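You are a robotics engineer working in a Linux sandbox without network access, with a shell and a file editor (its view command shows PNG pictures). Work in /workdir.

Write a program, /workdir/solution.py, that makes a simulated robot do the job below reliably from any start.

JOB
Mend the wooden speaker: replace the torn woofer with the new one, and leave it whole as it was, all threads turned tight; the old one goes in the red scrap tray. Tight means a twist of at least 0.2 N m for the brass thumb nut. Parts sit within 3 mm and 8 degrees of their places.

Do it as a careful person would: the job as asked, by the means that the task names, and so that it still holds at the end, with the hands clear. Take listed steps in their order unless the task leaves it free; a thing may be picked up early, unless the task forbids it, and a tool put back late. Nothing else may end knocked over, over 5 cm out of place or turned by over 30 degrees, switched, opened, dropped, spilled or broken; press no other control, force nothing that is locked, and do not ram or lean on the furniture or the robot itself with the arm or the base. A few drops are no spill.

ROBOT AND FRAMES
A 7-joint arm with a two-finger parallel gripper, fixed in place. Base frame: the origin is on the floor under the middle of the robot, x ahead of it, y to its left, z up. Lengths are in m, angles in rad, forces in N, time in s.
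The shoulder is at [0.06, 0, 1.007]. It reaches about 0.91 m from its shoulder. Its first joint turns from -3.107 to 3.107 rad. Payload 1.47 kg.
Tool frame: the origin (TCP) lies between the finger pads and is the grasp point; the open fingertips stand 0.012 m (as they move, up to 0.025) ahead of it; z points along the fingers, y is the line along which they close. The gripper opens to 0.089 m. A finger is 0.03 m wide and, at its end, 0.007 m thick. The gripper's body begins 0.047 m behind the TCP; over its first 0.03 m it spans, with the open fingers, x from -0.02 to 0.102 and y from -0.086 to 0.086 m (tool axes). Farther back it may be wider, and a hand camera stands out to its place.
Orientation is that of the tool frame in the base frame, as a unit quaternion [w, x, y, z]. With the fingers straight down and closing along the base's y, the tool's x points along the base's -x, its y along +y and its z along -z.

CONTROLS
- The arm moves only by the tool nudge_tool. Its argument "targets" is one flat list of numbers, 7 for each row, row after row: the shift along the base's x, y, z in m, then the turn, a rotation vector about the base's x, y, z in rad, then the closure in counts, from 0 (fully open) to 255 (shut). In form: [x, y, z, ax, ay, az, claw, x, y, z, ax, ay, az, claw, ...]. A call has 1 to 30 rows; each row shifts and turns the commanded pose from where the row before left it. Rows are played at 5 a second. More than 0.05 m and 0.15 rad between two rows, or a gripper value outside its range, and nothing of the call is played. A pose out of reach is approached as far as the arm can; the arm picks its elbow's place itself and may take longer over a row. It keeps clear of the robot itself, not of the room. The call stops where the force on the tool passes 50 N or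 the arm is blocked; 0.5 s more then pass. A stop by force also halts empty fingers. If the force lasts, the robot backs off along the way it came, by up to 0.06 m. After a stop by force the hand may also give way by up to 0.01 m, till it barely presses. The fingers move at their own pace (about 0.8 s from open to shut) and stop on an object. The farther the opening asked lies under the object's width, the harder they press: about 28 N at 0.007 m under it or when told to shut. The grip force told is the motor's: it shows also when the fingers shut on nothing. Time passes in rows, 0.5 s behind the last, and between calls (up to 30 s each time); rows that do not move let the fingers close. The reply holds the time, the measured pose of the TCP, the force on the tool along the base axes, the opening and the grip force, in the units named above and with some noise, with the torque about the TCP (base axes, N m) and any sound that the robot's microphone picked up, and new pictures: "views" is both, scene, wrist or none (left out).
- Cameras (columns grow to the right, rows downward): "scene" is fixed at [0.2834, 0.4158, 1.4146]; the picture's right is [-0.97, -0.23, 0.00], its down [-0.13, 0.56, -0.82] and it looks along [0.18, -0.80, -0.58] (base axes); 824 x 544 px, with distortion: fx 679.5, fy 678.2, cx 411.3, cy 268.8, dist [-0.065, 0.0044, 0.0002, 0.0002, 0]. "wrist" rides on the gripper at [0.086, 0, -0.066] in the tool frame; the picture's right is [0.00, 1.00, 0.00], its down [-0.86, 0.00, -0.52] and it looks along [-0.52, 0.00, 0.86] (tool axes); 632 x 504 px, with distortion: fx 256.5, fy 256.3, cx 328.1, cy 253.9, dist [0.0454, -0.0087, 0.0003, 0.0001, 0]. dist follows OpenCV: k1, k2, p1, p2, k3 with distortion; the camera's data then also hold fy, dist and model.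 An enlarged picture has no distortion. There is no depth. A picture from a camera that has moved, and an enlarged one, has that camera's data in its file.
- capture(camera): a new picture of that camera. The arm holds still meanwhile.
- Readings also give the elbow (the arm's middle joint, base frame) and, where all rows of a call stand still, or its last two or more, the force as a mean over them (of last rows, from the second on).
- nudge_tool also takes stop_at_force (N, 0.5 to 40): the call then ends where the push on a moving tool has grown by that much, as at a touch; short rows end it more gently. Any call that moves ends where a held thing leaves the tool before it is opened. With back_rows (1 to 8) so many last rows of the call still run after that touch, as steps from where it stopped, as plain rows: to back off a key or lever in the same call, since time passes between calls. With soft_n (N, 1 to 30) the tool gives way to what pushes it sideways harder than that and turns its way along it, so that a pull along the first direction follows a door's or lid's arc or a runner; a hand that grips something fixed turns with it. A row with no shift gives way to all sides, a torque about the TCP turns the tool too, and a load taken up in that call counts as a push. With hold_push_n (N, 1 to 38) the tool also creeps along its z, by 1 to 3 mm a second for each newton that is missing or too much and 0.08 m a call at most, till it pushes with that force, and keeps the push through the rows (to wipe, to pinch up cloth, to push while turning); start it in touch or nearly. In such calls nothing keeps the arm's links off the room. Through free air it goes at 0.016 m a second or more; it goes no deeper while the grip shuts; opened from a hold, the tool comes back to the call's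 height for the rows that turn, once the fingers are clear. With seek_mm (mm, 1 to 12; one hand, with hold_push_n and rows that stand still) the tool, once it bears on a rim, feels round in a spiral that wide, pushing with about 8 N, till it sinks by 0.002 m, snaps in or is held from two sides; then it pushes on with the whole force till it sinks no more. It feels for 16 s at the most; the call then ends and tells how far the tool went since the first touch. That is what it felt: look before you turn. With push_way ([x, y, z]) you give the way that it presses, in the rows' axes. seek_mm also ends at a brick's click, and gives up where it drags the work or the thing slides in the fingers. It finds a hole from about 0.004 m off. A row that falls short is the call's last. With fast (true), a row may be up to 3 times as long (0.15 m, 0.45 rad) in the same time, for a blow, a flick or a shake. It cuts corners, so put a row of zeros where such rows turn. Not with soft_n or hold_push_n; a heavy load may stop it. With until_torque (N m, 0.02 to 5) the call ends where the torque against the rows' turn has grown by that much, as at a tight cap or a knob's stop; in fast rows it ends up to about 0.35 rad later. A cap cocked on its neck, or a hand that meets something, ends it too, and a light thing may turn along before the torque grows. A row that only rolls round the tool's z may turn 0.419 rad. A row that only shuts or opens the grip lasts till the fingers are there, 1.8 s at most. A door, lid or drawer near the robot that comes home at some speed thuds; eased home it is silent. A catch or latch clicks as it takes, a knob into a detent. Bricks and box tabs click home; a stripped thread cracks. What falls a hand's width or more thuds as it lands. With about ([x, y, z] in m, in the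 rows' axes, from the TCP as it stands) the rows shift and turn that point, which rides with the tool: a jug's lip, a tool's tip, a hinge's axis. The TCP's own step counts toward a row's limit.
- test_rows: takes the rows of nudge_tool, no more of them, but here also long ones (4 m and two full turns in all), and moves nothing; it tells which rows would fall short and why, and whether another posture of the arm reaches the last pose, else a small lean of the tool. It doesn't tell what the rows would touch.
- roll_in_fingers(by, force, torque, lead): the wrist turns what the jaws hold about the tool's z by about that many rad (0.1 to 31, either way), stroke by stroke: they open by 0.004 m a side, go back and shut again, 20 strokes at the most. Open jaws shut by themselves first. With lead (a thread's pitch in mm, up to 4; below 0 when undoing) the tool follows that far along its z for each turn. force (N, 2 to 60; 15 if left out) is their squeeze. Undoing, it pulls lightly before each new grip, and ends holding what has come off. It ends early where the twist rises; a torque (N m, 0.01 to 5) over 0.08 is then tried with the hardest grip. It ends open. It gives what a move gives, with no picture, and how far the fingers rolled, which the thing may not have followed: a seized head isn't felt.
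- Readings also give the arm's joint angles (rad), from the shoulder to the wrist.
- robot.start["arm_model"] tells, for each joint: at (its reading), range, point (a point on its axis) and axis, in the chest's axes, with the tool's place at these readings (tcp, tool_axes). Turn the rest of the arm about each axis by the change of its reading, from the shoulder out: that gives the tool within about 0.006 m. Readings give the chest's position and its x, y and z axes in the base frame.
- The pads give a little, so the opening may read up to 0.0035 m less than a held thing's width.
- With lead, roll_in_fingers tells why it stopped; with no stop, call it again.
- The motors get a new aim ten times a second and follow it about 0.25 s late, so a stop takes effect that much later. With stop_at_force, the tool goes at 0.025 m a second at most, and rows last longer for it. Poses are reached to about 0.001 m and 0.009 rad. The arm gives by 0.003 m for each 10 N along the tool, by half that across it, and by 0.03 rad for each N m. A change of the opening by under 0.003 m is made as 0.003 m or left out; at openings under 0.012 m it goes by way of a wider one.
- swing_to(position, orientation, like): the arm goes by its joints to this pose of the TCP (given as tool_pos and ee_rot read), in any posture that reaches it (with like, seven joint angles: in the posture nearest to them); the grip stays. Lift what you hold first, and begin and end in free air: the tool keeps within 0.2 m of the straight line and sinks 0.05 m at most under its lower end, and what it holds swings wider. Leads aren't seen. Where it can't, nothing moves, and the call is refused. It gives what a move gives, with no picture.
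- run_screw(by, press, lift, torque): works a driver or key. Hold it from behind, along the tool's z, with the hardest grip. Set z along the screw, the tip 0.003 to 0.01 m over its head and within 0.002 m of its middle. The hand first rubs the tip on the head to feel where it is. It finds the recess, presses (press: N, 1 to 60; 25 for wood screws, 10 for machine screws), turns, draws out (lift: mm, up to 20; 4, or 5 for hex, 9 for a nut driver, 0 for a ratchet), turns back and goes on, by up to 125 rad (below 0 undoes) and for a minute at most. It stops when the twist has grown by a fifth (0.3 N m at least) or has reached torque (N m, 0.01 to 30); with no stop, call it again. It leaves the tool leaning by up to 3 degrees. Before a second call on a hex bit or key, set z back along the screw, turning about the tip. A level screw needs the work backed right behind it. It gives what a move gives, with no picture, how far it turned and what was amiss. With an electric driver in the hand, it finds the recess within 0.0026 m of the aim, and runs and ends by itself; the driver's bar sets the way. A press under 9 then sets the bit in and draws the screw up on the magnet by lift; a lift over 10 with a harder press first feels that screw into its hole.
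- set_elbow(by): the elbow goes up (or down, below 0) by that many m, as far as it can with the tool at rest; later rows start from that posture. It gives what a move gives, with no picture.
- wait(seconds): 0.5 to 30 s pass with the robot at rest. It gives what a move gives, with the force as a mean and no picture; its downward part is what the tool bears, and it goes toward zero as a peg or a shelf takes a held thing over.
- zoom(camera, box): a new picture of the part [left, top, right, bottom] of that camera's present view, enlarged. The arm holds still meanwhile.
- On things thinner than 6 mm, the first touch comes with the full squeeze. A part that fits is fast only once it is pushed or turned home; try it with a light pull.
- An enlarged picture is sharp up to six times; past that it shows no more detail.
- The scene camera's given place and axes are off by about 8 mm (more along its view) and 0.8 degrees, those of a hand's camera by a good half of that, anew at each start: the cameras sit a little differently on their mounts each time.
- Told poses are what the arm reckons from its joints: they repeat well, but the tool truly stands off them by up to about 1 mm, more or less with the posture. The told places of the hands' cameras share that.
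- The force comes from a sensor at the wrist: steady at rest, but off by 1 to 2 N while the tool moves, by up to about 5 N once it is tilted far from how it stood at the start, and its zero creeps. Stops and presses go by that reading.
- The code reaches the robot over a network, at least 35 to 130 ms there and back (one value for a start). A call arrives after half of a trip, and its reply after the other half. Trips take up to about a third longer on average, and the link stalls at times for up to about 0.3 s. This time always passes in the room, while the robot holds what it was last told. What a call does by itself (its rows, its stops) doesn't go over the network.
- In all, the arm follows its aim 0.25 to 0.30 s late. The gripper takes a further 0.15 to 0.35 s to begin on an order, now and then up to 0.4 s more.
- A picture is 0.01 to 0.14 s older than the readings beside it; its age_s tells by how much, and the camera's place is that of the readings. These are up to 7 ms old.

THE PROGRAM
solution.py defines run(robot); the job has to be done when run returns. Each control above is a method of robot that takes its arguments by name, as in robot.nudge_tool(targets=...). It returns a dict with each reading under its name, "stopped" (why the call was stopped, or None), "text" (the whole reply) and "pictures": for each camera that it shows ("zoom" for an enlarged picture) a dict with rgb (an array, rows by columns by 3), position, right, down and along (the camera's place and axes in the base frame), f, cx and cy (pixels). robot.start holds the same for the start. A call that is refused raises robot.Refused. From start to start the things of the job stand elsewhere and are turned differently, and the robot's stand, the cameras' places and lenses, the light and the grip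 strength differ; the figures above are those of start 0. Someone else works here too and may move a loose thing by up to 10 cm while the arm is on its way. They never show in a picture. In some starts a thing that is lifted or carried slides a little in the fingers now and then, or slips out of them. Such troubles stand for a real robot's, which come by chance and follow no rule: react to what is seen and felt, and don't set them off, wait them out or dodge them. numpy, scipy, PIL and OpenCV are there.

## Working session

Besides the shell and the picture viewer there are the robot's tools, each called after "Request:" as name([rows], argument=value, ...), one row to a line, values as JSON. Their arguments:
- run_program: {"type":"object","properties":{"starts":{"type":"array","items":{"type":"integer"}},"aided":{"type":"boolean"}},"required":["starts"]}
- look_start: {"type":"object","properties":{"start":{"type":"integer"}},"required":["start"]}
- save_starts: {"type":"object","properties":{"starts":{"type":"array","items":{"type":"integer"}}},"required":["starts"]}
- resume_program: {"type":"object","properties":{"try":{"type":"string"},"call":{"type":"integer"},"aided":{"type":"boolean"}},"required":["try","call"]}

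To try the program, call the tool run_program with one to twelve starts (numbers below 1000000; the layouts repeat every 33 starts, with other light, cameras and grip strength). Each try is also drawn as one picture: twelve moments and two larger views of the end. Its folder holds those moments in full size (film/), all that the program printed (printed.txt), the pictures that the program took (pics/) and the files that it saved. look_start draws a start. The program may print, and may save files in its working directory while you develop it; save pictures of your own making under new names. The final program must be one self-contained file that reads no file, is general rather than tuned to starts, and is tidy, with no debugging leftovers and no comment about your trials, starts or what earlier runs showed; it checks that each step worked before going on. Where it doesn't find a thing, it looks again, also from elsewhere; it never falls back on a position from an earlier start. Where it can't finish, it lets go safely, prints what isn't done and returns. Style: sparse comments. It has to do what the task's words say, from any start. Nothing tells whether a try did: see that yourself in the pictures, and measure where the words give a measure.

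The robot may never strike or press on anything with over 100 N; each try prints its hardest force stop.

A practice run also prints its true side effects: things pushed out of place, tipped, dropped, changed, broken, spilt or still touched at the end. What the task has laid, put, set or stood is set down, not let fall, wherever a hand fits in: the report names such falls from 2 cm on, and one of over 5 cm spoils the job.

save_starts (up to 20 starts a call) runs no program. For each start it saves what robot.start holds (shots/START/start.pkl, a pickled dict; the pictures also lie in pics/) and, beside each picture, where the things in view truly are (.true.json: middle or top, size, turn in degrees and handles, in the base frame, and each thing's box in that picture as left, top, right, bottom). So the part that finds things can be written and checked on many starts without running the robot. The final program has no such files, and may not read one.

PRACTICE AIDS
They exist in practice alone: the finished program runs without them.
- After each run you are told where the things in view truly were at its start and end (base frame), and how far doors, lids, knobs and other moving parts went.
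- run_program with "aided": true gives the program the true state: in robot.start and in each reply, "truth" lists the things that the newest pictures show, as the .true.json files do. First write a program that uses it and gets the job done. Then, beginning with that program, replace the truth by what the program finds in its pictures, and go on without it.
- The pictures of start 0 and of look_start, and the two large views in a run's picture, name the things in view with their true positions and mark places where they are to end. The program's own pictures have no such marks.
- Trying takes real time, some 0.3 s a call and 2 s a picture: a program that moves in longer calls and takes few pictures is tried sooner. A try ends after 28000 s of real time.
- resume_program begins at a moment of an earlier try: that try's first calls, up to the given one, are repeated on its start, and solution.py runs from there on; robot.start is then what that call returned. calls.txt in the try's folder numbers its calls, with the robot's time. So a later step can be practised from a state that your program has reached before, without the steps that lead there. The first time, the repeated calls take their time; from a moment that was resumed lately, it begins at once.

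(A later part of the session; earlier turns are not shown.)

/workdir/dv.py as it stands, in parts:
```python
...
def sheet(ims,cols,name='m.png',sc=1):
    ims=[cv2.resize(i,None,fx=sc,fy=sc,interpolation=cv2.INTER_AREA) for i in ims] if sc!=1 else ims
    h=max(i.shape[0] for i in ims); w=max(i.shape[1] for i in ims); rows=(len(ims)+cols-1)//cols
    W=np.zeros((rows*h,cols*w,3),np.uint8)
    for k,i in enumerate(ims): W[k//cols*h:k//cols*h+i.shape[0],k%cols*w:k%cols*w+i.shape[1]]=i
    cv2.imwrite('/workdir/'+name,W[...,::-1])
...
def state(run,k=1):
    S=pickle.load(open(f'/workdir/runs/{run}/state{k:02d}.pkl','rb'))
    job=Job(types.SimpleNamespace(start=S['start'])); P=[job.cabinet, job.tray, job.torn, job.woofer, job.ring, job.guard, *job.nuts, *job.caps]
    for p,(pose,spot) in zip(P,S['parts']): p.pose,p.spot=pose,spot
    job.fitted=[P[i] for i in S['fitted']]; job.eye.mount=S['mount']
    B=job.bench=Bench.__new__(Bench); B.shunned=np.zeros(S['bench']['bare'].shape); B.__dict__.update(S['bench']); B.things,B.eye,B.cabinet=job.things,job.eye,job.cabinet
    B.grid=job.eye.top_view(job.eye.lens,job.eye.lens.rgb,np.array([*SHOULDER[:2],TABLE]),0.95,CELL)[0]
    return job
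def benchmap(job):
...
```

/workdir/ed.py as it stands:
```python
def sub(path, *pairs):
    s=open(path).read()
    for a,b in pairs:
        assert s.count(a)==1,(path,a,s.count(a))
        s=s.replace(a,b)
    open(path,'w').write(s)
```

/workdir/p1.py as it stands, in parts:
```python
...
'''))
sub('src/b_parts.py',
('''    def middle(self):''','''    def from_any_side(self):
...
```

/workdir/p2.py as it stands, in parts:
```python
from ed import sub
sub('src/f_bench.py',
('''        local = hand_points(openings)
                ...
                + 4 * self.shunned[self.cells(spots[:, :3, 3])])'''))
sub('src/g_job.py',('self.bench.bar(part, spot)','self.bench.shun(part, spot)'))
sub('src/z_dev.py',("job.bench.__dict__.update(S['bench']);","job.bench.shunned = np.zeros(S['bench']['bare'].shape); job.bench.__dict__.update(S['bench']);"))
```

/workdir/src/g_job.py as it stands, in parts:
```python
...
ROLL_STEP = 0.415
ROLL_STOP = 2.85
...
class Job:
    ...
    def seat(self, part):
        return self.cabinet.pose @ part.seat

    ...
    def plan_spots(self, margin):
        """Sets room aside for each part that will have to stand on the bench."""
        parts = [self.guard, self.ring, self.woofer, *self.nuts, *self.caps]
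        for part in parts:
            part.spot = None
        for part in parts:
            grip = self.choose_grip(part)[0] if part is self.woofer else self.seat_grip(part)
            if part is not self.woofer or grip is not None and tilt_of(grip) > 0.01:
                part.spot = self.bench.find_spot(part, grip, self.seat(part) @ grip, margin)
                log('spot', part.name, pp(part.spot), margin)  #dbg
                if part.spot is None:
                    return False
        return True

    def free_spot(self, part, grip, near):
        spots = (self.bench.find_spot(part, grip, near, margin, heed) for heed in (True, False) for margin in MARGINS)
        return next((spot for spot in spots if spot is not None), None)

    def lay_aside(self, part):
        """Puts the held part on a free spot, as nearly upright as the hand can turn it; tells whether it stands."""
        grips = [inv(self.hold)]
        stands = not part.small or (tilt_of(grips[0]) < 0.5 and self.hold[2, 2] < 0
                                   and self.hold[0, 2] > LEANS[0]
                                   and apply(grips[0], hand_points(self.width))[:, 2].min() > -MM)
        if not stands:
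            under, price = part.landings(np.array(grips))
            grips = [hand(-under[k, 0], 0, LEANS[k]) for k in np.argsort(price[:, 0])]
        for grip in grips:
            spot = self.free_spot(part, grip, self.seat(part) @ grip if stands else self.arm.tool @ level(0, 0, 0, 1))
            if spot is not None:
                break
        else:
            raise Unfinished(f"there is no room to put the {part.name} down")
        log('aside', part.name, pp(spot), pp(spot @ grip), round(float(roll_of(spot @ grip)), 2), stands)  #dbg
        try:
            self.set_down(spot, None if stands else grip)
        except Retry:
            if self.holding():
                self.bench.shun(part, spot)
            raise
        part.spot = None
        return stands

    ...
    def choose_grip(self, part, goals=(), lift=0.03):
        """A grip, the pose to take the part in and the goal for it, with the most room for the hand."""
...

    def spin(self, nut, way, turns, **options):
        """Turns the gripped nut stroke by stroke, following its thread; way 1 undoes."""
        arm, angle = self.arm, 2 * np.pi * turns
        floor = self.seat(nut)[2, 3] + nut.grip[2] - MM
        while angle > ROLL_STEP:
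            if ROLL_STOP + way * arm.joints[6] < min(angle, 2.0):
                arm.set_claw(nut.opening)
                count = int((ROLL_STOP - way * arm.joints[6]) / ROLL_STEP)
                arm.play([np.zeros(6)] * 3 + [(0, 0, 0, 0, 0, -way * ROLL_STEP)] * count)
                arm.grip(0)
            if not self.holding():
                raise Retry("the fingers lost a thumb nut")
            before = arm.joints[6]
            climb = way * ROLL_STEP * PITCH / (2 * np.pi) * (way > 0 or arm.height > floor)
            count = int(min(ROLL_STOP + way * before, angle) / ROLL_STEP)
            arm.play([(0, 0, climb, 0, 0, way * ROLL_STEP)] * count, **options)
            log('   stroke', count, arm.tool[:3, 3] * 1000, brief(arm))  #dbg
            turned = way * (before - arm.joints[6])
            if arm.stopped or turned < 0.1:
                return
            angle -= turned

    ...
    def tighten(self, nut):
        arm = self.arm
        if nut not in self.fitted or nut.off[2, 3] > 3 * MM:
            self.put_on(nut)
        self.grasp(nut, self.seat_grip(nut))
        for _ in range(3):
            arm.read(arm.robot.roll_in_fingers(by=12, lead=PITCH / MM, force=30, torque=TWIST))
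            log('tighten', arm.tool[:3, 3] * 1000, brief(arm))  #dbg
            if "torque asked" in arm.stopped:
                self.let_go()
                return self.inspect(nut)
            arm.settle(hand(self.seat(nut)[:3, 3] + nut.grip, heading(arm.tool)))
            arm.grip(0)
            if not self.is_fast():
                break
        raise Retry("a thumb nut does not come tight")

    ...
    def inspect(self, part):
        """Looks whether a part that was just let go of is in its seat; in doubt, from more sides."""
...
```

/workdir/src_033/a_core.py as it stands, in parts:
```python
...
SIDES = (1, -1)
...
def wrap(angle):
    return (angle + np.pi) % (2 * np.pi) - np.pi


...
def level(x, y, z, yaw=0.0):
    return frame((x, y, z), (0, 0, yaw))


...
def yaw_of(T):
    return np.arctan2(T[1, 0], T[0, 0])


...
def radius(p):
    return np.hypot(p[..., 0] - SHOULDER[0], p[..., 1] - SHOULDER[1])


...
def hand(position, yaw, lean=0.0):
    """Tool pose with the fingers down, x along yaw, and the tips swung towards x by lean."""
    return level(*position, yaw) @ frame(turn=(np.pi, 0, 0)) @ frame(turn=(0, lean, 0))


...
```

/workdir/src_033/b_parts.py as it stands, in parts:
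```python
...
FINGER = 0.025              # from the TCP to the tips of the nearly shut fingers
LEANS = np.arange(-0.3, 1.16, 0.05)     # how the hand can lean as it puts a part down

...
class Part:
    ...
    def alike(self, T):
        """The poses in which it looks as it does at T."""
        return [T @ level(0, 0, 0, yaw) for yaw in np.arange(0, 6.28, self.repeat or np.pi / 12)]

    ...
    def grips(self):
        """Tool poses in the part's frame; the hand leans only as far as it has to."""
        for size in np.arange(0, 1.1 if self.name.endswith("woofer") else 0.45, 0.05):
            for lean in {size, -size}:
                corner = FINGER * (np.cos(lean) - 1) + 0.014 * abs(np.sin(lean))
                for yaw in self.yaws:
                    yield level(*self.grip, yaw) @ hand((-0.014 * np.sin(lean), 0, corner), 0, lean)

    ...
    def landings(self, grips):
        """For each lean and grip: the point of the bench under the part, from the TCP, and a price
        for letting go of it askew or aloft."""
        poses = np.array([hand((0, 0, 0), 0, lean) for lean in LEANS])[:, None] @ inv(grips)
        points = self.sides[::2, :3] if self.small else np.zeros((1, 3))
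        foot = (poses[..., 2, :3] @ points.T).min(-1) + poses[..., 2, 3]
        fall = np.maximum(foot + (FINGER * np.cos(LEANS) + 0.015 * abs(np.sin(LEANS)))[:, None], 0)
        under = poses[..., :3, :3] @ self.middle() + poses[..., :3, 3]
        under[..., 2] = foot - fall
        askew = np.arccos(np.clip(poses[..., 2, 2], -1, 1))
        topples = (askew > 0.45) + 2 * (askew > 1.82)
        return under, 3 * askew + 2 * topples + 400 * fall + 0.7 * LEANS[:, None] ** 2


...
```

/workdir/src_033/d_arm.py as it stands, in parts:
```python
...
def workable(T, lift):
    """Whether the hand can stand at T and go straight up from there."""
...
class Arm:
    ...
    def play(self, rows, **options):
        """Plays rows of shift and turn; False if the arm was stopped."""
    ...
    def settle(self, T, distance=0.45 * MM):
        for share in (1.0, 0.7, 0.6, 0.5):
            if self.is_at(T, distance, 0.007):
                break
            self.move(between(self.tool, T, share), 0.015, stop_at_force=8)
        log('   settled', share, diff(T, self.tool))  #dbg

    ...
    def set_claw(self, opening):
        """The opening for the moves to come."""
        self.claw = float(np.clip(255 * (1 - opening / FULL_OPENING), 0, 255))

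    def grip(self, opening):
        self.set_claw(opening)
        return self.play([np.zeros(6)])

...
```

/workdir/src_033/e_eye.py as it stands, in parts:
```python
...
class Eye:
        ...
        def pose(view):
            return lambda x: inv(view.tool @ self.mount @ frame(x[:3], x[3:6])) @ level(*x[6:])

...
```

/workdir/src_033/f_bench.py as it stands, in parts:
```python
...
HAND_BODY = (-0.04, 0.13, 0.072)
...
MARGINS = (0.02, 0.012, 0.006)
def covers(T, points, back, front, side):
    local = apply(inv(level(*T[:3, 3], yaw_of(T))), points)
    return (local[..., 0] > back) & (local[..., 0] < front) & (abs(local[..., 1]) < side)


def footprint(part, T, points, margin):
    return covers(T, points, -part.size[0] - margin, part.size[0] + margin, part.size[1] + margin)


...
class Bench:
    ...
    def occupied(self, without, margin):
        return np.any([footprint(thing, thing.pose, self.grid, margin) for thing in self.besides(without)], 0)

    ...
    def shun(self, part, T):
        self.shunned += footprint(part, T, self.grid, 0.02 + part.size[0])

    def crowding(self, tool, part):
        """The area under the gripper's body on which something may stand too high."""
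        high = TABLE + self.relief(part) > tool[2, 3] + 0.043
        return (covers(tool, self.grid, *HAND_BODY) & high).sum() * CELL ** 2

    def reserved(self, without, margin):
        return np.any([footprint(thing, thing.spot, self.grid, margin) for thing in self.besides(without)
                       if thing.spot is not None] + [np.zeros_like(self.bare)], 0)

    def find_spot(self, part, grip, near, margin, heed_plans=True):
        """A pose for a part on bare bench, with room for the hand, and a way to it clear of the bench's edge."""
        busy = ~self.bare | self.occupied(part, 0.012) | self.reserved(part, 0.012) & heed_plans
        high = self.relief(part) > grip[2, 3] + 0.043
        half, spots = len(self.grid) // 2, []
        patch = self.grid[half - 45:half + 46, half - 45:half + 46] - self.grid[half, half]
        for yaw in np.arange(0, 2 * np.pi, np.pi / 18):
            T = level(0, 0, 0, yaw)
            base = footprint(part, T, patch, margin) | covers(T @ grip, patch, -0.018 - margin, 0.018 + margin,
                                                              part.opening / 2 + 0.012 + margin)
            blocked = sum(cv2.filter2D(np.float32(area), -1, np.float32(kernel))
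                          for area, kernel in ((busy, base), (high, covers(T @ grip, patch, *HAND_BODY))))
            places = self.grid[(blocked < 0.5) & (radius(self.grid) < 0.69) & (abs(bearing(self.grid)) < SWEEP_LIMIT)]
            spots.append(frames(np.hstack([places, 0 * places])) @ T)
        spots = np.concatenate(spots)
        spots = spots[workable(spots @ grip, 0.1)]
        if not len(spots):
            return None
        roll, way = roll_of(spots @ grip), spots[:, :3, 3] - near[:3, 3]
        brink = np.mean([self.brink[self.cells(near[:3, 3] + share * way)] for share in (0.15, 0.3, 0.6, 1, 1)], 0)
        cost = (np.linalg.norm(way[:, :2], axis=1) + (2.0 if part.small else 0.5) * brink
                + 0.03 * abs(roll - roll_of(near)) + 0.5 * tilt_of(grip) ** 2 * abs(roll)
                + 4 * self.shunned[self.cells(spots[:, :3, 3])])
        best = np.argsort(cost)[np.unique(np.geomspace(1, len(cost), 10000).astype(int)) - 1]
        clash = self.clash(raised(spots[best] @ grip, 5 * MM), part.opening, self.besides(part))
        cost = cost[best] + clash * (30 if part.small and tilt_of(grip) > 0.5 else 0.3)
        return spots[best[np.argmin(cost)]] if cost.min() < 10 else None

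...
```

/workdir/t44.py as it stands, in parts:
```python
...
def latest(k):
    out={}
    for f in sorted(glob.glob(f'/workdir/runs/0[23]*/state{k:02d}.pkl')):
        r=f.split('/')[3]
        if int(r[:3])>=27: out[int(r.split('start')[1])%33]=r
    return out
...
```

```bash
cd /workdir && for r in 027_start88 028_start116; do echo $r; grep -E "clamp ring|RETRY" runs/$r/log.txt | cut -c1-220; done; cat o1.txt | tail -20; tail -20 o2.txt
```

```text
027_start88
  26    49 spot clamp ring (0.6500 0.3350 0.7400 y80.0 t0.0) 0.02
 184   379 == step 6 take_off clamp ring
 191   388 last look clamp ring [-0.01 -0.42 0.35 mm | -0.0 -0.0 0.3 deg] 0.72 true-est [-0.5  -0.35 -0.35] yaw -0.5 tilt 0
 195   394 grasp clamp ring [0.04 0.19 -0.00 mm | 0.3 0.0 0.1 deg] 0.0 w0.0156 F[ 1.   0.1 -0.1] T[ 0.06  0.13 -0.03] j7 -0.65 
 197   397 aside clamp ring (0.6500 0.3350 0.7400 y80.0 t0.0) (0.6404 0.2805 0.7675 y169.9 t0.3) -2.52
 201   408 hold clamp ring [-0.97 -0.90 -8.33 mm | 0.4 2.2 0.7 deg] 0.46 0.05 true-est [0.07 0.55 0.08] yaw 0.1 tilt 3
 283   544 == step 9 put_on clamp ring
 290   553 locate clamp ring (0.6503 0.3356 0.7400 y80.2 t0.0) 0.82 [0.67 -0.16 0.00 mm | -0.0 -0.0 0.2 deg] true-est [-0.27  0.37 -0.  ] yaw -0.2 tilt 0
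 294   561 last look clamp ring [-0.32 -0.23 -0.04 mm | 0.0 0.0 -0.2 deg] 0.71 true-est [-0.1   0.02  0.04] yaw 179.9 tilt 0
 297   566 grasp clamp ring [-0.36 0.12 0.90 mm | 0.1 -0.0 -0.2 deg] 0.0 w0.0156 F[ 0.7 -0.1 -0.4] T[0.08 0.06 0.01] j7 0.70 
 305   578 hold clamp ring [0.27 -0.37 0.10 mm | 0.0 -0.0 -0.1 deg] 0.66 0.45 true-est [-0.73 -0.41 -0.63] yaw -179.4 tilt 0
 314   589 inspect clamp ring [0.41 0.40 0.36 mm | 0.0 -0.2 -0.2 deg] 0.73 0.73 0.8 true-est [-0.83 -0.2  -0.36] yaw 180.0 tilt 0
028_start116
  31    58 spot clamp ring (0.2350 0.3500 0.7400 y10.0 t0.0) 0.02
 184   384 == step 6 take_off clamp ring
 192   394 last look clamp ring [-0.13 0.14 0.12 mm | -0.0 -0.0 0.2 deg] 0.75 true-est [-0.6   0.18 -0.12] yaw -0.3 tilt 0
 194   398 grasp clamp ring [0.24 0.26 0.40 mm | 0.1 -0.2 0.1 deg] 0.0 w0.0156 F[0.4 0.7 0.2] T[-0.05  0.1   0.01] j7 -0.47 
 196   402 aside clamp ring (0.2350 0.3500 0.7400 y10.0 t0.0) (0.1806 0.3406 0.7671 y99.9 t0.3) -0.51
 199   408 DROP clamp ring 6 22 [28.25 40.59 90.03]
 199   408 RETRY the hand was stopped on its way w0.0000 F[0.  0.  0.4] T[0.01 0.   0.01] j7 -0.51 
 213   424 examine clamp ring [33.77 40.68 83.4 ] (0.3756 0.4227 0.8332 y178.4 t12.2) 0.98 0.89 true-est [-0.46 -0.31 -0.04] yaw 179.6 tilt 12
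 222   442 examine clamp ring [37.33 42.39 84.49] (0.3756 0.4224 0.8328 y178.3 t12.0) 0.98 0.87 true-est [-0.54  0.06  0.31] yaw 179.7 tilt 12
 226   458 grasp clamp ring [-0.27 0.07 -0.27 mm | -0.1 -0.2 -0.1 deg] 0.21 w0.0156 F[0.1 0.3 0.5] T[-0.02  0.03  0.04] j7 -0.17 
 227   461 aside clamp ring (0.2350 0.3500 0.7400 y10.0 t0.0) (0.1804 0.3401 0.7678 y100.1 t0.2) -0.52
 230   472 hold clamp ring [0.35 0.24 0.31 mm | -0.1 -0.2 0.3 deg] 0.7 0.39 true-est [-0.12 -0.34 -0.46] yaw -0.2 tilt 0
 237   484 locate clamp ring (0.2355 0.3499 0.7397 y9.4 t0.0) 0.86 [0.45 -0.22 -0.31 mm | 0.0 -0.0 -0.6 deg] true-est [-0.49  0.14  0.31] yaw -0.4 tilt 0
 322   624 == step 9 put_on clamp ring
 329   632 locate clamp ring (0.2354 0.3502 0.7399 y9.2 t0.0) 0.88 [-0.06 0.39 -0.07 mm | 0.0 0.0 -0.2 deg] true-est [-0.36 -0.23  0.07] yaw -0.2 tilt 0
 333   640 last look clamp ring [0.47 0.07 0.04 mm | -0.0 -0.0 0.1 deg] 0.76 true-est [-0.81 -0.38 -0.04] yaw -0.3 tilt 0
 339   647 grasp clamp ring [-0.37 0.30 0.30 mm | 0.2 -0.1 0.1 deg] 0.0 w0.0156 F[-0.3 -0.1  0.9] T[-0.12 -0.09  0.01] j7 -0.45 
 344   656 DROP clamp ring 7 20 [23.66 38.13 90.04]
 344   656 RETRY the hand was stopped on its way w0.0000 F[-0.3 -0.1  0.7] T[ 0.02 -0.03  0.02] j7 -0.55 
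 358   672 examine clamp ring [29.18 38.63 75.2 ] (0.1933 0.3696 0.7395 y4.3 t0.5) 1.0 0.89 true-est [0.68 0.37 0.49] yaw -0.3 tilt 0
 367   688 examine clamp ring [19.33 36.97 75.15] (0.1937 0.3699 0.7397 y-175.8 t0.1) 1.0 0.91 true-est [0.28 0.13 0.29] yaw 179.8 tilt 0
 374   701 locate clamp ring (0.1939 0.3705 0.7400 y4.3 t0.0) 0.87 [0.22 0.60 0.04 mm | 0.0 -0.0 0.1 deg] true-est [ 0.11 -0.49 -0.04] yaw -0.3 tilt 0
 379   713 last look clamp ring [0.27 0.24 0.12 mm | -0.0 -0.0 0.0 deg] 0.78 true-est [ 0.36 -0.23 -0.12] yaw 179.7 tilt 0
 381   717 grasp clamp ring [-0.17 0.07 0.10 mm | 0.5 0.0 0.2 deg] 0.0 w0.0156 F[0.  0.  0.4] T[ 0.02 -0.06  0.02] j7 2.82 
 387   728 hold clamp ring [0.15 -0.08 -0.17 mm | -0.0 0.1 -0.2 deg] 0.7 0.69 true-est [-0.14  0.08 -0.05] yaw 179.9 tilt 0
 395   739 inspect clamp ring [-0.13 0.01 -0.04 mm | -0.1 -0.1 0.2 deg] 0.79 0.4 true-est [-0.58 -0.7   0.04] yaw 179.7 tilt 0
 587  1142 RETRY the hand was stopped on its way w0.0000 F[0.  0.3 0.1] T[-0.02  0.01  0.  ] j7 0.18 
 655  1272 RETRY the black cap did not come down where it should w0.0156 F[ 0.  -0.3  0.8] T[0.04 0.09 0.04] j7 2.20 stopped in row 9: FORCE J[ 1.55  1.11 -0.2   1.18 -1.06  1.25  2.2 ]
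 666  1296 RETRY the black cap did not come down where it should w0.0156 F[ 2.  -0.1  0.8] T[ 0.08  0.1  -0.14] j7 2.22 stopped in row 2: FORCE J[ 0.9   1.13 -0.23  1.16 -1.1   1.32  2.22]
9 [1, 1, 1]
    9 shun+wide [ 0.59  -0.095] (0.24 0.49 y40 a1.42) (0.20 0.51 y40 a1.57) (0.17 0.54 y50 a1.57) (0.14 0.56 y30 a1.57) (0.12 0.59 y50 a1.57) (0.09 0.61 y30 a1.57)
9 [2, 2, 7]
9 [2, 2, 2]
10 [2, 2, 2]
10 [1, 1, 1]
10 [1, 1, 1]
11 [1, 1, 1]
    11 plain [0.535 0.245] (0.53 0.27 y50 a1.57) (0.52 0.28 y50 a1.57) (0.52 0.28 y50 a1.57) (0.51 0.28 y50 a1.57) (0.11 0.61 y20 a0.42)
11 [5, 2, 2]
    11 plain [0.53  0.315] (0.51 0.29 y-130 a1.57) (0.50 0.29 y-130 a1.57) (0.51 0.29 y-130 a1.57) (0.50 0.29 y-130 a1.57) (0.49 0.30 y-130 a1.57) (0.51 0.29 y-130 a1.57)
    11 shun [0.53  0.315] (0.51 0.29 y-130 a1.57) (0.48 0.32 y-130 a1.57) (0.45 0.35 y-130 a1.57) (0.41 0.36 y140 a0.33)
    11 shun+wide [0.53  0.315] (0.47 0.29 y-130 a1.57) (0.44 0.33 y-130 a1.57) (0.42 0.30 y170 a1.57) (0.11 0.61 y20 a0.42)
11 [7, 4, 4]
    12 plain [0.74  0.035] (0.69 -0.07 y90 a1.27) (0.75 0.03 y40 a1.57) (0.75 0.03 y30 a1.57) (0.29 0.48 y0 a0.42)
    12 shun [0.74  0.035] (0.69 -0.07 y90 a1.27) (0.73 0.15 y50 a1.57) (0.11 0.55 y20 a0.42)
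12 [4, 3, 2]
12 [1, 1, 1]
12 [1, 1, 1]
13 [2, 2, 2]
8 [2, 2, 2]
9 [2, 2, 2]
9 [2, 2, 2]
9 [2, 2, 2]
10 [2, 2, 2]
    10 plain [0.705 0.08 ] (0.69 0.04 y130 a1.73) (0.69 0.04 y130 a1.02) (0.69 0.04 y130 a1.02) (0.69 0.04 y130 a1.01) (0.69 0.04 y130 a1.04) (0.69 0.04 y130 a1.00)
10 [7, 3, 2]
10 [2, 2, 2]
11 [2, 2, 2]
11 [2, 2, 2]
11 [2, 2, 2]
    12 plain [0.76  0.145] (0.66 -0.09 y160 a1.71) (0.68 -0.07 y90 a1.00) (0.68 -0.07 y70 a0.70) (0.29 0.48 y0 a0.60) (0.15 0.53 y10 a0.42)
12 [5, 3, 2]
12 [2, 2, 2]
12 [2, 2, 2]
13 [2, 2, 2]
13 [2, 2, 2]
13 [2, 2, 2]
14 [2, 2, 2]
14 [2, 2, 2]
```

```bash
cd /workdir && python - <<'EOF'
from ed import sub
sub('src/g_job.py',
('''    def spin(self, nut, way, turns, **options):''','''    def wind_back(self, nut, way, stop):
        """Opens the fingers and turns the wrist against this way, as far as the stop."""
        self.arm.set_claw(nut.opening)
        count = int((stop - way * self.arm.joints[6]) / ROLL_STEP)
        self.arm.play([np.zeros(6)] * 3 + [(0, 0, 0, 0, 0, -way * ROLL_STEP)] * count)

    def spin(self, nut, way, turns, **options):'''),
('''                arm.set_claw(nut.opening)
                count = int((ROLL_STOP - way * arm.joints[6]) / ROLL_STEP)
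                arm.play([np.zeros(6)] * 3 + [(0, 0, 0, 0, 0, -way * ROLL_STEP)] * count)
                arm.grip(0)
''','''                self.wind_back(nut, way, ROLL_STOP)
                arm.grip(0)
'''),
('''                return self.inspect(nut)
            arm.settle(''','''                return self.inspect(nut)
            self.wind_back(nut, -1, 0.5)
            arm.settle('''))
EOF
sleep 540; tail -3 o1.txt o2.txt
```

```text
tail: option used in invalid context -- 3
```

```bash
cd /workdir; grep -v '^[0-9]* \[[12], [12], [12]\]' o1.txt | cut -c1-220; echo; grep -v '^[0-9]* \[[12], [12], [12]\]' o2.txt | cut -c1-220; tail -n1 o1.txt; tail -n1 o2.txt
```

```text
    0 plain [ 0.445 -0.6  ] (0.49 -0.54 y-170 a1.57) (0.51 -0.52 y170 a1.57) (0.51 -0.52 y110 a1.57) (0.52 -0.52 y50 a1.57) (0.33 -0.64 y0 a0.42)
    0 shun [ 0.445 -0.6  ] (0.49 -0.54 y-170 a1.57) (0.54 -0.50 y150 a1.57) (0.59 -0.34 y110 a1.57) (0.70 -0.19 y-100 a0.42)
0 [5, 4, 2]
    4 shun+wide [0.655 0.155] (0.61 -0.01 y130 a1.57) (0.64 -0.06 y60 a1.57) (0.69 -0.06 y60 a0.42)
4 [2, 2, 3]
    7 plain [0.51 0.56] (0.49 0.54 y100 a1.57) (0.50 0.53 y40 a1.57) (0.51 0.53 y40 a1.57) (0.53 0.51 y-10 a1.57) (0.10 0.58 y20 a0.42)
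    7 shun [0.51 0.56] (0.49 0.53 y100 a1.57) (0.54 0.49 y80 a1.57) (0.10 0.58 y20 a0.42)
7 [5, 3, 2]
    7 plain [0.475 0.505] (0.49 0.51 y40 a1.57) (0.51 0.50 y30 a1.57) (0.51 0.50 y30 a1.57) (0.51 0.49 y40 a1.57) (0.10 0.57 y20 a0.42)
    7 shun [0.475 0.505] (0.51 0.52 y40 a1.57) (0.54 0.48 y100 a1.57) (0.10 0.57 y20 a0.42)
    7 shun+wide [0.475 0.505] (0.23 0.48 y50 a1.57) (0.19 0.51 y30 a1.57) (0.16 0.54 y-40 a1.57) (0.10 0.57 y20 a0.42)
7 [5, 3, 4]
    8 plain [0.57  0.205] (0.56 0.22 y-50 a1.27) (0.56 0.26 y150 a1.57) (0.20 0.54 y10 a0.42)
    8 shun [0.57  0.205] (0.54 0.24 y-50 a1.27) (0.51 0.28 y-140 a1.57) (0.48 0.31 y-140 a1.57) (0.47 0.29 y140 a0.32)
    8 shun+wide [0.57  0.205] (0.53 0.24 y-50 a1.27) (0.48 0.23 y-120 a1.57) (0.30 0.56 y0 a0.42)
8 [3, 4, 3]
    9 shun+wide [ 0.59  -0.095] (0.24 0.49 y40 a1.42) (0.20 0.51 y40 a1.57) (0.17 0.54 y50 a1.57) (0.14 0.56 y30 a1.57) (0.12 0.59 y50 a1.57) (0.09 0.61 y30 a1.57)
9 [2, 2, 7]
    11 plain [0.535 0.245] (0.53 0.27 y50 a1.57) (0.52 0.28 y50 a1.57) (0.52 0.28 y50 a1.57) (0.51 0.28 y50 a1.57) (0.11 0.61 y20 a0.42)
11 [5, 2, 2]
    11 plain [0.53  0.315] (0.51 0.29 y-130 a1.57) (0.50 0.29 y-130 a1.57) (0.51 0.29 y-130 a1.57) (0.50 0.29 y-130 a1.57) (0.49 0.30 y-130 a1.57) (0.51 0.29 y-130 a1.57)
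    11 shun [0.53  0.315] (0.51 0.29 y-130 a1.57) (0.48 0.32 y-130 a1.57) (0.45 0.35 y-130 a1.57) (0.41 0.36 y140 a0.33)
    11 shun+wide [0.53  0.315] (0.47 0.29 y-130 a1.57) (0.44 0.33 y-130 a1.57) (0.42 0.30 y170 a1.57) (0.11 0.61 y20 a0.42)
11 [7, 4, 4]
    12 plain [0.74  0.035] (0.69 -0.07 y90 a1.27) (0.75 0.03 y40 a1.57) (0.75 0.03 y30 a1.57) (0.29 0.48 y0 a0.42)
    12 shun [0.74  0.035] (0.69 -0.07 y90 a1.27) (0.73 0.15 y50 a1.57) (0.11 0.55 y20 a0.42)
12 [4, 3, 2]
    13 plain [ 0.69  -0.135] (0.71 0.10 y-140 a1.45) (0.71 0.11 y-130 a1.37) (0.71 0.11 y-120 a1.27) (0.70 0.11 y-120 a1.27) (0.70 0.11 y-120 a1.27) (0.70 0.11 y-120 a1.27)
    13 shun [ 0.69  -0.135] (0.71 0.10 y-140 a1.45) (0.70 0.15 y160 a1.37) (0.01 0.58 y30 a0.42)
13 [7, 3, 2]
    13 plain [ 0.745 -0.12 ] (0.73 -0.16 y-170 a1.57) (0.73 -0.17 y180 a1.57) (0.73 -0.17 y180 a1.57) (0.73 -0.17 y180 a1.57) (0.73 -0.18 y-170 a1.57) (0.72 -0.18 y-180 a1.57)
    13 shun [ 0.745 -0.12 ] (0.73 -0.16 y-170 a1.57) (0.74 0.09 y-40 a1.57) (0.71 0.14 y-90 a1.57) (0.70 0.19 y-140 a1.57) (0.69 0.23 y150 a1.57) (0.01 0.59 y30 a0.42)
    13 shun+wide [ 0.745 -0.12 ] (0.67 0.18 y-120 a1.57) (0.71 0.22 y150 a1.57) (0.01 0.59 y30 a0.42)
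13 [7, 6, 3]
    15 plain [0.595 0.165] (0.57 0.14 y-40 a1.27) (0.56 0.14 y-50 a1.27) (0.54 0.15 y-130 a1.27) (0.29 0.49 y-0 a0.42)
    15 shun [0.595 0.165] (0.56 0.14 y-50 a1.27) (0.54 0.18 y-50 a1.27) (0.51 0.21 y-140 a1.57) (0.49 0.26 y150 a1.57) (0.29 0.49 y-0 a0.42)
    15 shun+wide [0.595 0.165] (0.53 0.16 y-50 a1.27) (0.49 0.20 y-130 a1.57) (0.29 0.48 y-0 a0.42)
15 [4, 5, 3]
    16 plain [0.485 0.52 ] (0.49 0.54 y-150 a1.57) (0.49 0.54 y-150 a1.57) (0.49 0.54 y-150 a1.57) (0.49 0.54 y170 a1.57) (0.11 0.58 y20 a0.42)
16 [5, 2, 2]
    16 shun+wide [0.405 0.515] (0.24 0.48 y40 a1.57) (0.21 0.51 y40 a1.57) (0.18 0.53 y40 a1.57) (0.16 0.57 y-50 a1.57) (0.11 0.58 y20 a0.42)
16 [2, 2, 5]
    18 plain [ 0.72  -0.175] (0.73 0.15 y-110 a1.57) (0.73 0.15 y160 a1.57) (0.39 0.46 y-10 a0.42)
    18 shun [ 0.72  -0.175] (0.73 0.15 y-110 a1.57) (0.70 0.18 y130 a1.57) (0.39 0.47 y-10 a0.42)
18 [3, 3, 2]
    20 plain [0.595 0.14 ] (0.57 0.15 y-130 a1.57) (0.55 0.17 y-130 a1.57) (0.54 0.17 y-140 a1.57) (0.54 0.18 y-140 a1.57) (0.54 0.18 y-140 a1.57) (0.54 0.18 y-140 a1.57)
    20 shun [0.595 0.14 ] (0.56 0.17 y-130 a1.57) (0.54 0.15 y-140 a1.57) (0.53 0.19 y-140 a1.57) (0.50 0.22 y-140 a1.57) (0.48 0.21 y-160 a1.57) (0.50 0.18 y140 a1.57)
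    20 shun+wide [0.595 0.14 ] (0.53 0.17 y-140 a1.57) (0.50 0.20 y-140 a1.57) (0.48 0.18 y140 a1.57) (0.29 0.49 y-20 a0.42)
20 [7, 7, 4]
    20 plain [0.695 0.135] (0.73 0.17 y-110 a1.57) (0.73 0.18 y-130 a1.57) (0.55 0.20 y140 a1.57) (0.11 0.54 y20 a0.42)
    20 shun [0.695 0.135] (0.73 0.17 y-110 a1.57) (0.56 0.21 y140 a1.57) (0.11 0.54 y20 a0.42)
20 [4, 3, 2]
    21 shun+wide [ 0.46  -0.175] (0.65 0.12 y-180 a0.71) (0.66 0.16 y90 a1.57) (0.70 0.16 y30 a1.57) (0.38 0.45 y-10 a0.42)
21 [2, 2, 4]
    21 plain [ 0.29  -0.065] the red cap lies where the fingers cannot get at it
    21 shun [ 0.29  -0.065] the red cap lies where the fingers cannot get at it
    21 shun+wide [ 0.29  -0.065] the red cap lies where the fingers cannot get at it
21 [9, 9, 9]

    7 plain [0.4   0.605] (0.47 0.55 y150 a1.78) (0.47 0.55 y140 a1.46) (0.47 0.55 y140 a1.41) (0.47 0.55 y140 a1.42) (0.48 0.55 y140 a1.43) (0.48 0.55 y140 a1.40)
7 [7, 3, 2]
    10 plain [0.705 0.08 ] (0.69 0.04 y130 a1.73) (0.69 0.04 y130 a1.02) (0.69 0.04 y130 a1.02) (0.69 0.04 y130 a1.01) (0.69 0.04 y130 a1.04) (0.69 0.04 y130 a1.00)
10 [7, 3, 2]
    12 plain [0.76  0.145] (0.66 -0.09 y160 a1.71) (0.68 -0.07 y90 a1.00) (0.68 -0.07 y70 a0.70) (0.29 0.48 y0 a0.60) (0.15 0.53 y10 a0.42)
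12 [5, 3, 2]
    14 plain [ 0.655 -0.11 ] (0.52 0.28 y-40 a1.68) (0.52 0.28 y-40 a1.07) (0.52 0.28 y-40 a1.08) (0.52 0.28 y-40 a1.07) (0.52 0.28 y-40 a1.08) (0.52 0.28 y-40 a1.07)
14 [7, 3, 3]
17 [3, 2, 2]
    21 plain [ 0.245 -0.115] the thumb nut lies where the fingers cannot get at it
    21 shun [ 0.245 -0.115] the thumb nut lies where the fingers cannot get at it
    21 shun+wide [ 0.245 -0.115] the thumb nut lies where the fingers cannot get at it
21 [9, 9, 9]
    21 plain [0.27 0.01] the thumb nut lies where the fingers cannot get at it
    21 shun [0.27 0.01] the thumb nut lies where the fingers cannot get at it
    21 shun+wide [0.27 0.01] the thumb nut lies where the fingers cannot get at it
21 [9, 9, 9]
    21 plain [ 0.24  -0.105] the thumb nut lies where the fingers cannot get at it
    21 shun [ 0.24  -0.105] the thumb nut lies where the fingers cannot get at it
    21 shun+wide [ 0.24  -0.105] the thumb nut lies where the fingers cannot get at it
21 [9, 9, 9]
21 [1, 1, 1]
25 [2, 2, 2]
```

```bash
cd /workdir && pkill -f t45.py; python - <<'EOF'
from ed import sub
sub('src/f_bench.py',
('''    def find_spot(self, part, grip, near, margin, heed_plans=True):
        """A pose for a part on bare bench, with room for the hand, and a way to it clear of the bench's edge."""
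        busy = ~self.bare | self.occupied(part, 0.012) | self.reserved(part, 0.012) & heed_plans
        high = self.relief(part) > grip[2, 3] + 0.043
''','''    def find_spot(self, part, grips, near, margin, heed_plans=True):
        """A pose for a part on bare bench, with room for these grips, and a way to it clear of the bench's edge."""
        busy = ~self.bare | self.occupied(part, 0.012) | self.reserved(part, 0.012) & heed_plans
        grip, relief = grips[0], self.relief(part)
'''),
('''            blocked = sum(cv2.filter2D(np.float32(area), -1, np.float32(kernel))
                          for area, kernel in ((busy, base), (high, covers(T @ grip, patch, *HAND_BODY))))
''','''            hands = [(relief > G[2, 3] + 0.043, covers(T @ G, patch, *HAND_BODY)) for G in grips]
            blocked = sum(cv2.filter2D(np.float32(area), -1, np.float32(mask)) for area, mask in ((busy, base), *hands))
'''),
('''        spots = spots[workable(spots @ grip, 0.1)]
''','''        for G in grips:
            spots = spots[workable(spots @ G, 0.1)]
'''))
sub('src/g_job.py',
('self.bench.find_spot(part, grip, self.seat(part) @ grip, margin)','self.bench.find_spot(part, [grip], self.seat(part) @ grip, margin)'),
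('''    def free_spot(self, part, grip, near):
        spots = (self.bench.find_spot(part, grip, near, margin, heed) for heed in (True, False) for margin in MARGINS)
        return next((spot for spot in spots if spot is not None), None)
''','''    def free_spot(self, part, grip, near, later=()):
        """A spot that suits this grip and, if that can be, the later ones."""
        spots = (self.bench.find_spot(part, [grip, *later[:count]], near, margin, heed)
                 for count in sorted({len(later), 0}, reverse=True) for heed in (True, False) for margin in MARGINS)
        return next((spot for spot in spots if spot is not None), None)
'''),
('''            spot = self.free_spot(part, grip, self.seat(part) @ grip if stands else self.arm.tool @ level(0, 0, 0, 1))
''','''            # A part that is going to topple will have to be taken again, with the hand facing its top.
            x, y, z = (grip @ self.hold)[:3, 2]
            later = [hand((0, 0, FINGER), np.arctan2(y, x) + 0.25 * side) for side in SIDES if z < np.cos(TOPPLE)]
            spot = self.free_spot(part, grip, self.seat(part) @ grip if stands else self.arm.tool, later)
'''))
sub('src/b_parts.py',
('''LEANS = np''','''TOPPLE = 0.45               # the tilt from which a small part falls over
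LEANS = np'''),
('(askew > 0.45)','(askew > TOPPLE)'))
EOF
export OMP_NUM_THREADS=1 OPENBLAS_NUM_THREADS=1
python t44.py plain shun; (timeout 1500 python t45.py cap plain shun > o1.txt 2>&1 &) ; (timeout 1500 python t45.py nut plain shun > o2.txt 2>&1 &) ; sleep 520
```

```text
plain (2, ['(0.10 0.69 y150 a1.57)', '(0.10 0.64 y20 a0.42)']) 4.646525144577026
shun (2, ['(0.07 0.69 y130 a1.57)', '(0.11 0.62 y20 a0.43)']) 4.809508562088013
29 29
```

```bash
cd /workdir && sleep 300; grep -v '^[0-9]* \[[12], [12]\]' o1.txt | cut -c1-220; echo; grep -v '^[0-9]* \[[12], [12]\]' o2.txt | cut -c1-220; tail -n1 o1.txt; tail -n1 o2.txt
```

```text
    7 plain [0.51 0.56] (0.50 0.53 y40 a1.57) (0.51 0.53 y40 a1.57) (0.51 0.52 y40 a1.57) (0.52 0.52 y40 a1.57) (0.52 0.51 y40 a1.57) (0.52 0.51 y40 a1.57)
7 [7, 2]
    7 plain [0.475 0.505] (0.50 0.51 y50 a1.57) (0.50 0.51 y50 a1.57) (0.50 0.51 y50 a1.57) (0.51 0.51 y50 a1.57) (0.52 0.51 y50 a1.57) (0.10 0.58 y20 a0.42)
7 [6, 2]
    21 plain [ 0.29  -0.065] the red cap lies where the fingers cannot get at it
    21 shun [ 0.29  -0.065] the red cap lies where the fingers cannot get at it
21 [9, 9]

    21 plain [ 0.245 -0.115] the thumb nut lies where the fingers cannot get at it
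    21 shun [ 0.245 -0.115] the thumb nut lies where the fingers cannot get at it
21 [9, 9]
    21 plain [0.27 0.01] the thumb nut lies where the fingers cannot get at it
    21 shun [0.27 0.01] the thumb nut lies where the fingers cannot get at it
21 [9, 9]
    21 plain [ 0.24  -0.105] the thumb nut lies where the fingers cannot get at it
    21 shun [ 0.24  -0.105] the thumb nut lies where the fingers cannot get at it
21 [9, 9]
30 [1, 1]
27 [2, 2]
```

```bash
cd /workdir && cat > t46.py <<'EOF'
from t44 import *
ims=[]
for l,r in sorted(latest(10).items()):
    job=state(r,10); B=job.bench
    small=[*job.nuts,*job.caps]
    near=radius(B.grid)[B.bare].min()
    print(l,r,'bare from r %.2f'%near,'small r',np.round([radius(p.pose[:3,3]) for p in small],2),'cab r %.2f'%radius(job.cabinet.pose[:3,3]))
    if l in (21,30,4):
        im=benchmap(job)
        for p in job.things[2:]: im[::-1][footprint(p,p.pose,B.grid,0)]=(0,0,255)
        ims.append(cv2.resize(im,None,fx=1.3,fy=1.3,interpolation=cv2.INTER_NEAREST))
sheet(ims,3)
EOF
python t46.py; tail -n3 o1.txt; tail -n3 o2.txt
```

```text
0 031_start66 bare from r 0.21 small r [0.55 0.64 0.69 0.62] cab r 0.49
3 034_start135 bare from r 0.29 small r [0.49 0.68 0.69 0.69] cab r 0.53
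4 034_start136 bare from r 0.23 small r [0.42 0.59 0.53 0.65] cab r 0.40
7 028_start40 bare from r 0.29 small r [0.69 0.69 0.66 0.42] cab r 0.55
8 034_start140 bare from r 0.34 small r [0.42 0.64 0.69 0.67] cab r 0.62
9 028_start42 bare from r 0.29 small r [0.5  0.69 0.68 0.45] cab r 0.56
10 030_start43 bare from r 0.39 small r [0.69 0.68 0.45 0.51] cab r 0.56
11 027_start77 bare from r 0.34 small r [0.42 0.69 0.67 0.69] cab r 0.56
12 034_start144 bare from r 0.29 small r [0.69 0.69 0.69 0.64] cab r 0.51
13 034_start145 bare from r 0.24 small r [0.42 0.65 0.69 0.62] cab r 0.55
14 034_start146 bare from r 0.34 small r [0.69 0.43 0.69 0.47] cab r 0.56
15 034_start147 bare from r 0.29 small r [0.69 0.69 0.65 0.6 ] cab r 0.60
16 034_start148 bare from r 0.29 small r [0.37 0.67 0.68 0.42] cab r 0.65
17 034_start149 bare from r 0.23 small r [0.68 0.66 0.69 0.49] cab r 0.59
18 034_start150 bare from r 0.29 small r [0.69 0.68 0.69 0.63] cab r 0.67
19 034_start151 bare from r 0.29 small r [0.69 0.68 0.69 0.38] cab r 0.62
20 034_start152 bare from r 0.29 small r [0.68 0.68 0.69 0.61] cab r 0.60
21 030_start54 bare from r 0.20 small r [0.31 0.38 0.34 0.37] cab r 0.52
22 031_start55 bare from r 0.23 small r [0.68 0.42 0.36 0.62] cab r 0.49
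23 027_start89 bare from r 0.34 small r [0.39 0.64 0.69 0.4 ] cab r 0.61
24 030_start57 bare from r 0.32 small r [0.69 0.69 0.61 0.51] cab r 0.49
25 030_start58 bare from r 0.34 small r [0.69 0.52 0.42 0.45] cab r 0.60
26 032_start59 bare from r 0.29 small r [0.68 0.58 0.67 0.65] cab r 0.59
27 031_start60 bare from r 0.24 small r [0.67 0.63 0.69 0.65] cab r 0.57
28 030_start61 bare from r 0.25 small r [0.63 0.51 0.69 0.33] cab r 0.64
29 027_start95 bare from r 0.24 small r [0.69 0.62 0.57 0.68] cab r 0.57
30 032_start63 bare from r 0.23 small r [0.61 0.62 0.57 0.51] cab r 0.41
31 031_start64 bare from r 0.29 small r [0.46 0.56 0.62 0.56] cab r 0.61
32 031_start65 bare from r 0.34 small r [0.68 0.42 0.44 0.54] cab r 0.52
31 [1, 1]
31 [2, 2]
32 [1, 1]
27 [2, 2]
28 [2, 2]
28 [2, 2]
```

View /workdir/m.png

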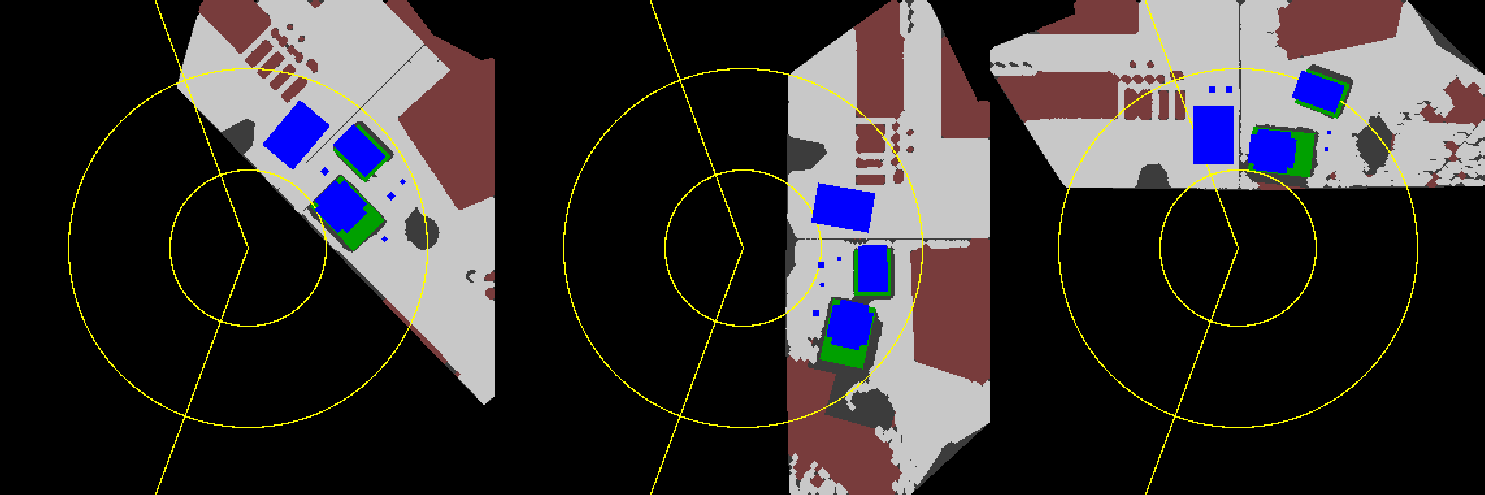

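```bash
cd /workdir && python - <<'EOF'
from ed import sub
sub('src/g_job.py',
('''        if not stands:
            under, price''','''        if not stands:
            self.bench.shun(part, part.pose)
            under, price'''))
EOF
cat > t47.py <<'EOF'
from t44 import *
for l,r in sorted(latest(9).items()):
    job=state(r,9); B=job.bench; part=job.ring
    out=[]
    for pose in part.alike(part.pose):
        for g in list(part.grips())[:2]:
            T=pose@g; S=job.seat(part)@g
            out.append('%s%.2f+%.2f'%(' ' if workable(T,.03) and workable(S,.047) else 'x',2000*B.crowding(T,part),2000*B.crowding(S,part)))
    g,pose,_=job.choose_grip(part,[job.seat(part)],.047)
    print(l,r,out,'turned' if abs(wrap(yaw_of(pose)-yaw_of(part.pose)))>1 else '', 'r %.3f'%radius((part.pose@g)[:3,3]))
EOF
python t47.py; tail -n2 o1.txt; tail -n2 o2.txt
```

```text
0 031_start66 [' 0.00+0.00', 'x0.00+0.00', ' 7.75+0.00', ' 7.35+0.00']  r 0.312
3 034_start135 [' 0.00+0.00', ' 0.00+0.40', 'x0.00+0.00', ' 0.00+0.40']  r 0.506
4 034_start136 [' 0.00+0.00', 'x0.00+0.00', 'x0.00+0.00', 'x0.00+0.00']  r 0.636
7 028_start40 [' 0.00+0.00', ' 0.00+0.30', ' 4.35+0.00', ' 7.30+0.30']  r 0.464
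8 034_start140 [' 0.00+0.00', ' 1.10+0.00', ' 6.65+0.00', ' 6.50+0.00']  r 0.455
9 028_start42 [' 0.00+0.00', ' 0.00+0.00', ' 4.65+0.00', ' 7.75+0.00']  r 0.464
10 030_start43 [' 0.00+0.00', 'x0.00+0.35', ' 1.30+0.00', 'x1.15+0.35']  r 0.630
11 027_start77 [' 0.00+0.15', 'x0.00+0.55', 'x6.25+0.15', 'x5.20+0.55']  r 0.452
12 034_start144 [' 0.00+0.00', 'x0.00+0.00', 'x0.00+0.00', 'x0.00+0.00']  r 0.506
13 034_start145 [' 0.00+0.00', ' 0.00+0.45', ' 8.80+0.00', ' 6.70+0.45']  r 0.363
14 034_start146 [' 0.00+0.00', 'x0.00+0.75', 'x6.15+0.00', 'x4.35+0.75']  r 0.451
15 034_start147 [' 0.00+0.00', ' 0.00+0.00', ' 8.75+0.00', ' 6.70+0.00']  r 0.433
16 034_start148 [' 0.00+0.00', ' 0.00+0.50', ' 3.00+0.00', ' 8.55+0.50']  r 0.560
17 034_start149 [' 0.00+0.00', 'x0.00+0.00', 'x0.60+0.00', ' 2.40+0.00']  r 0.497
18 034_start150 [' 0.00+0.00', ' 0.00+0.00', ' 0.00+0.00', ' 0.00+0.00']  r 0.465
19 034_start151 [' 0.00+0.00', ' 0.00+1.05', ' 8.20+0.00', ' 12.40+1.05']  r 0.621
20 034_start152 [' 0.00+0.00', 'x3.95+1.00', ' 9.65+0.00', ' 6.80+1.00']  r 0.425
21 030_start54 [' 0.00+0.00', 'x0.50+0.00', 'x1.05+0.00', 'x1.80+0.00']  r 0.640
22 031_start55 [' 0.00+0.00', ' 1.55+0.80', ' 2.70+0.00', ' 0.00+0.80']  r 0.648
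23 027_start89 [' 0.00+0.75', 'x0.00+0.00', ' 5.00+0.75', 'x7.90+0.00']  r 0.508
24 030_start57 [' 0.00+0.00', 'x0.60+0.55', ' 0.00+0.00', 'x0.00+0.55']  r 0.660
25 030_start58 [' 0.00+0.00', 'x0.00+0.00', 'x4.85+0.00', ' 6.90+0.00']  r 0.457
26 032_start59 [' 0.00+0.00', 'x5.20+0.30', ' 10.05+0.00', ' 6.20+0.30']  r 0.412
27 031_start60 [' 0.00+0.00', ' 0.00+0.35', ' 6.60+0.00', ' 3.80+0.35']  r 0.387
28 030_start61 [' 0.00+0.00', ' 0.00+0.30', ' 0.00+0.00', ' 0.00+0.30']  r 0.410
29 031_start62 [' 0.00+0.00', 'x0.75+0.00', 'x5.55+0.00', ' 0.00+0.00']  r 0.663
30 032_start63 [' 0.00+0.00', 'x3.15+0.65', 'x6.15+0.00', 'x3.15+0.65']  r 0.578
31 031_start64 [' 0.00+0.20', 'x4.60+0.00', 'x0.00+0.20', 'x2.35+0.00']  r 0.609
32 031_start65 [' 0.00+0.00', ' 0.00+0.20', ' 1.35+0.00', ' 6.40+0.20']  r 0.596
plain [ 0 44 40  0  0  0  1  1  0  1]
shun [ 0 44 42  0  0  0  0  0  0  1]
29 [2, 2]
29 [2, 2]
```

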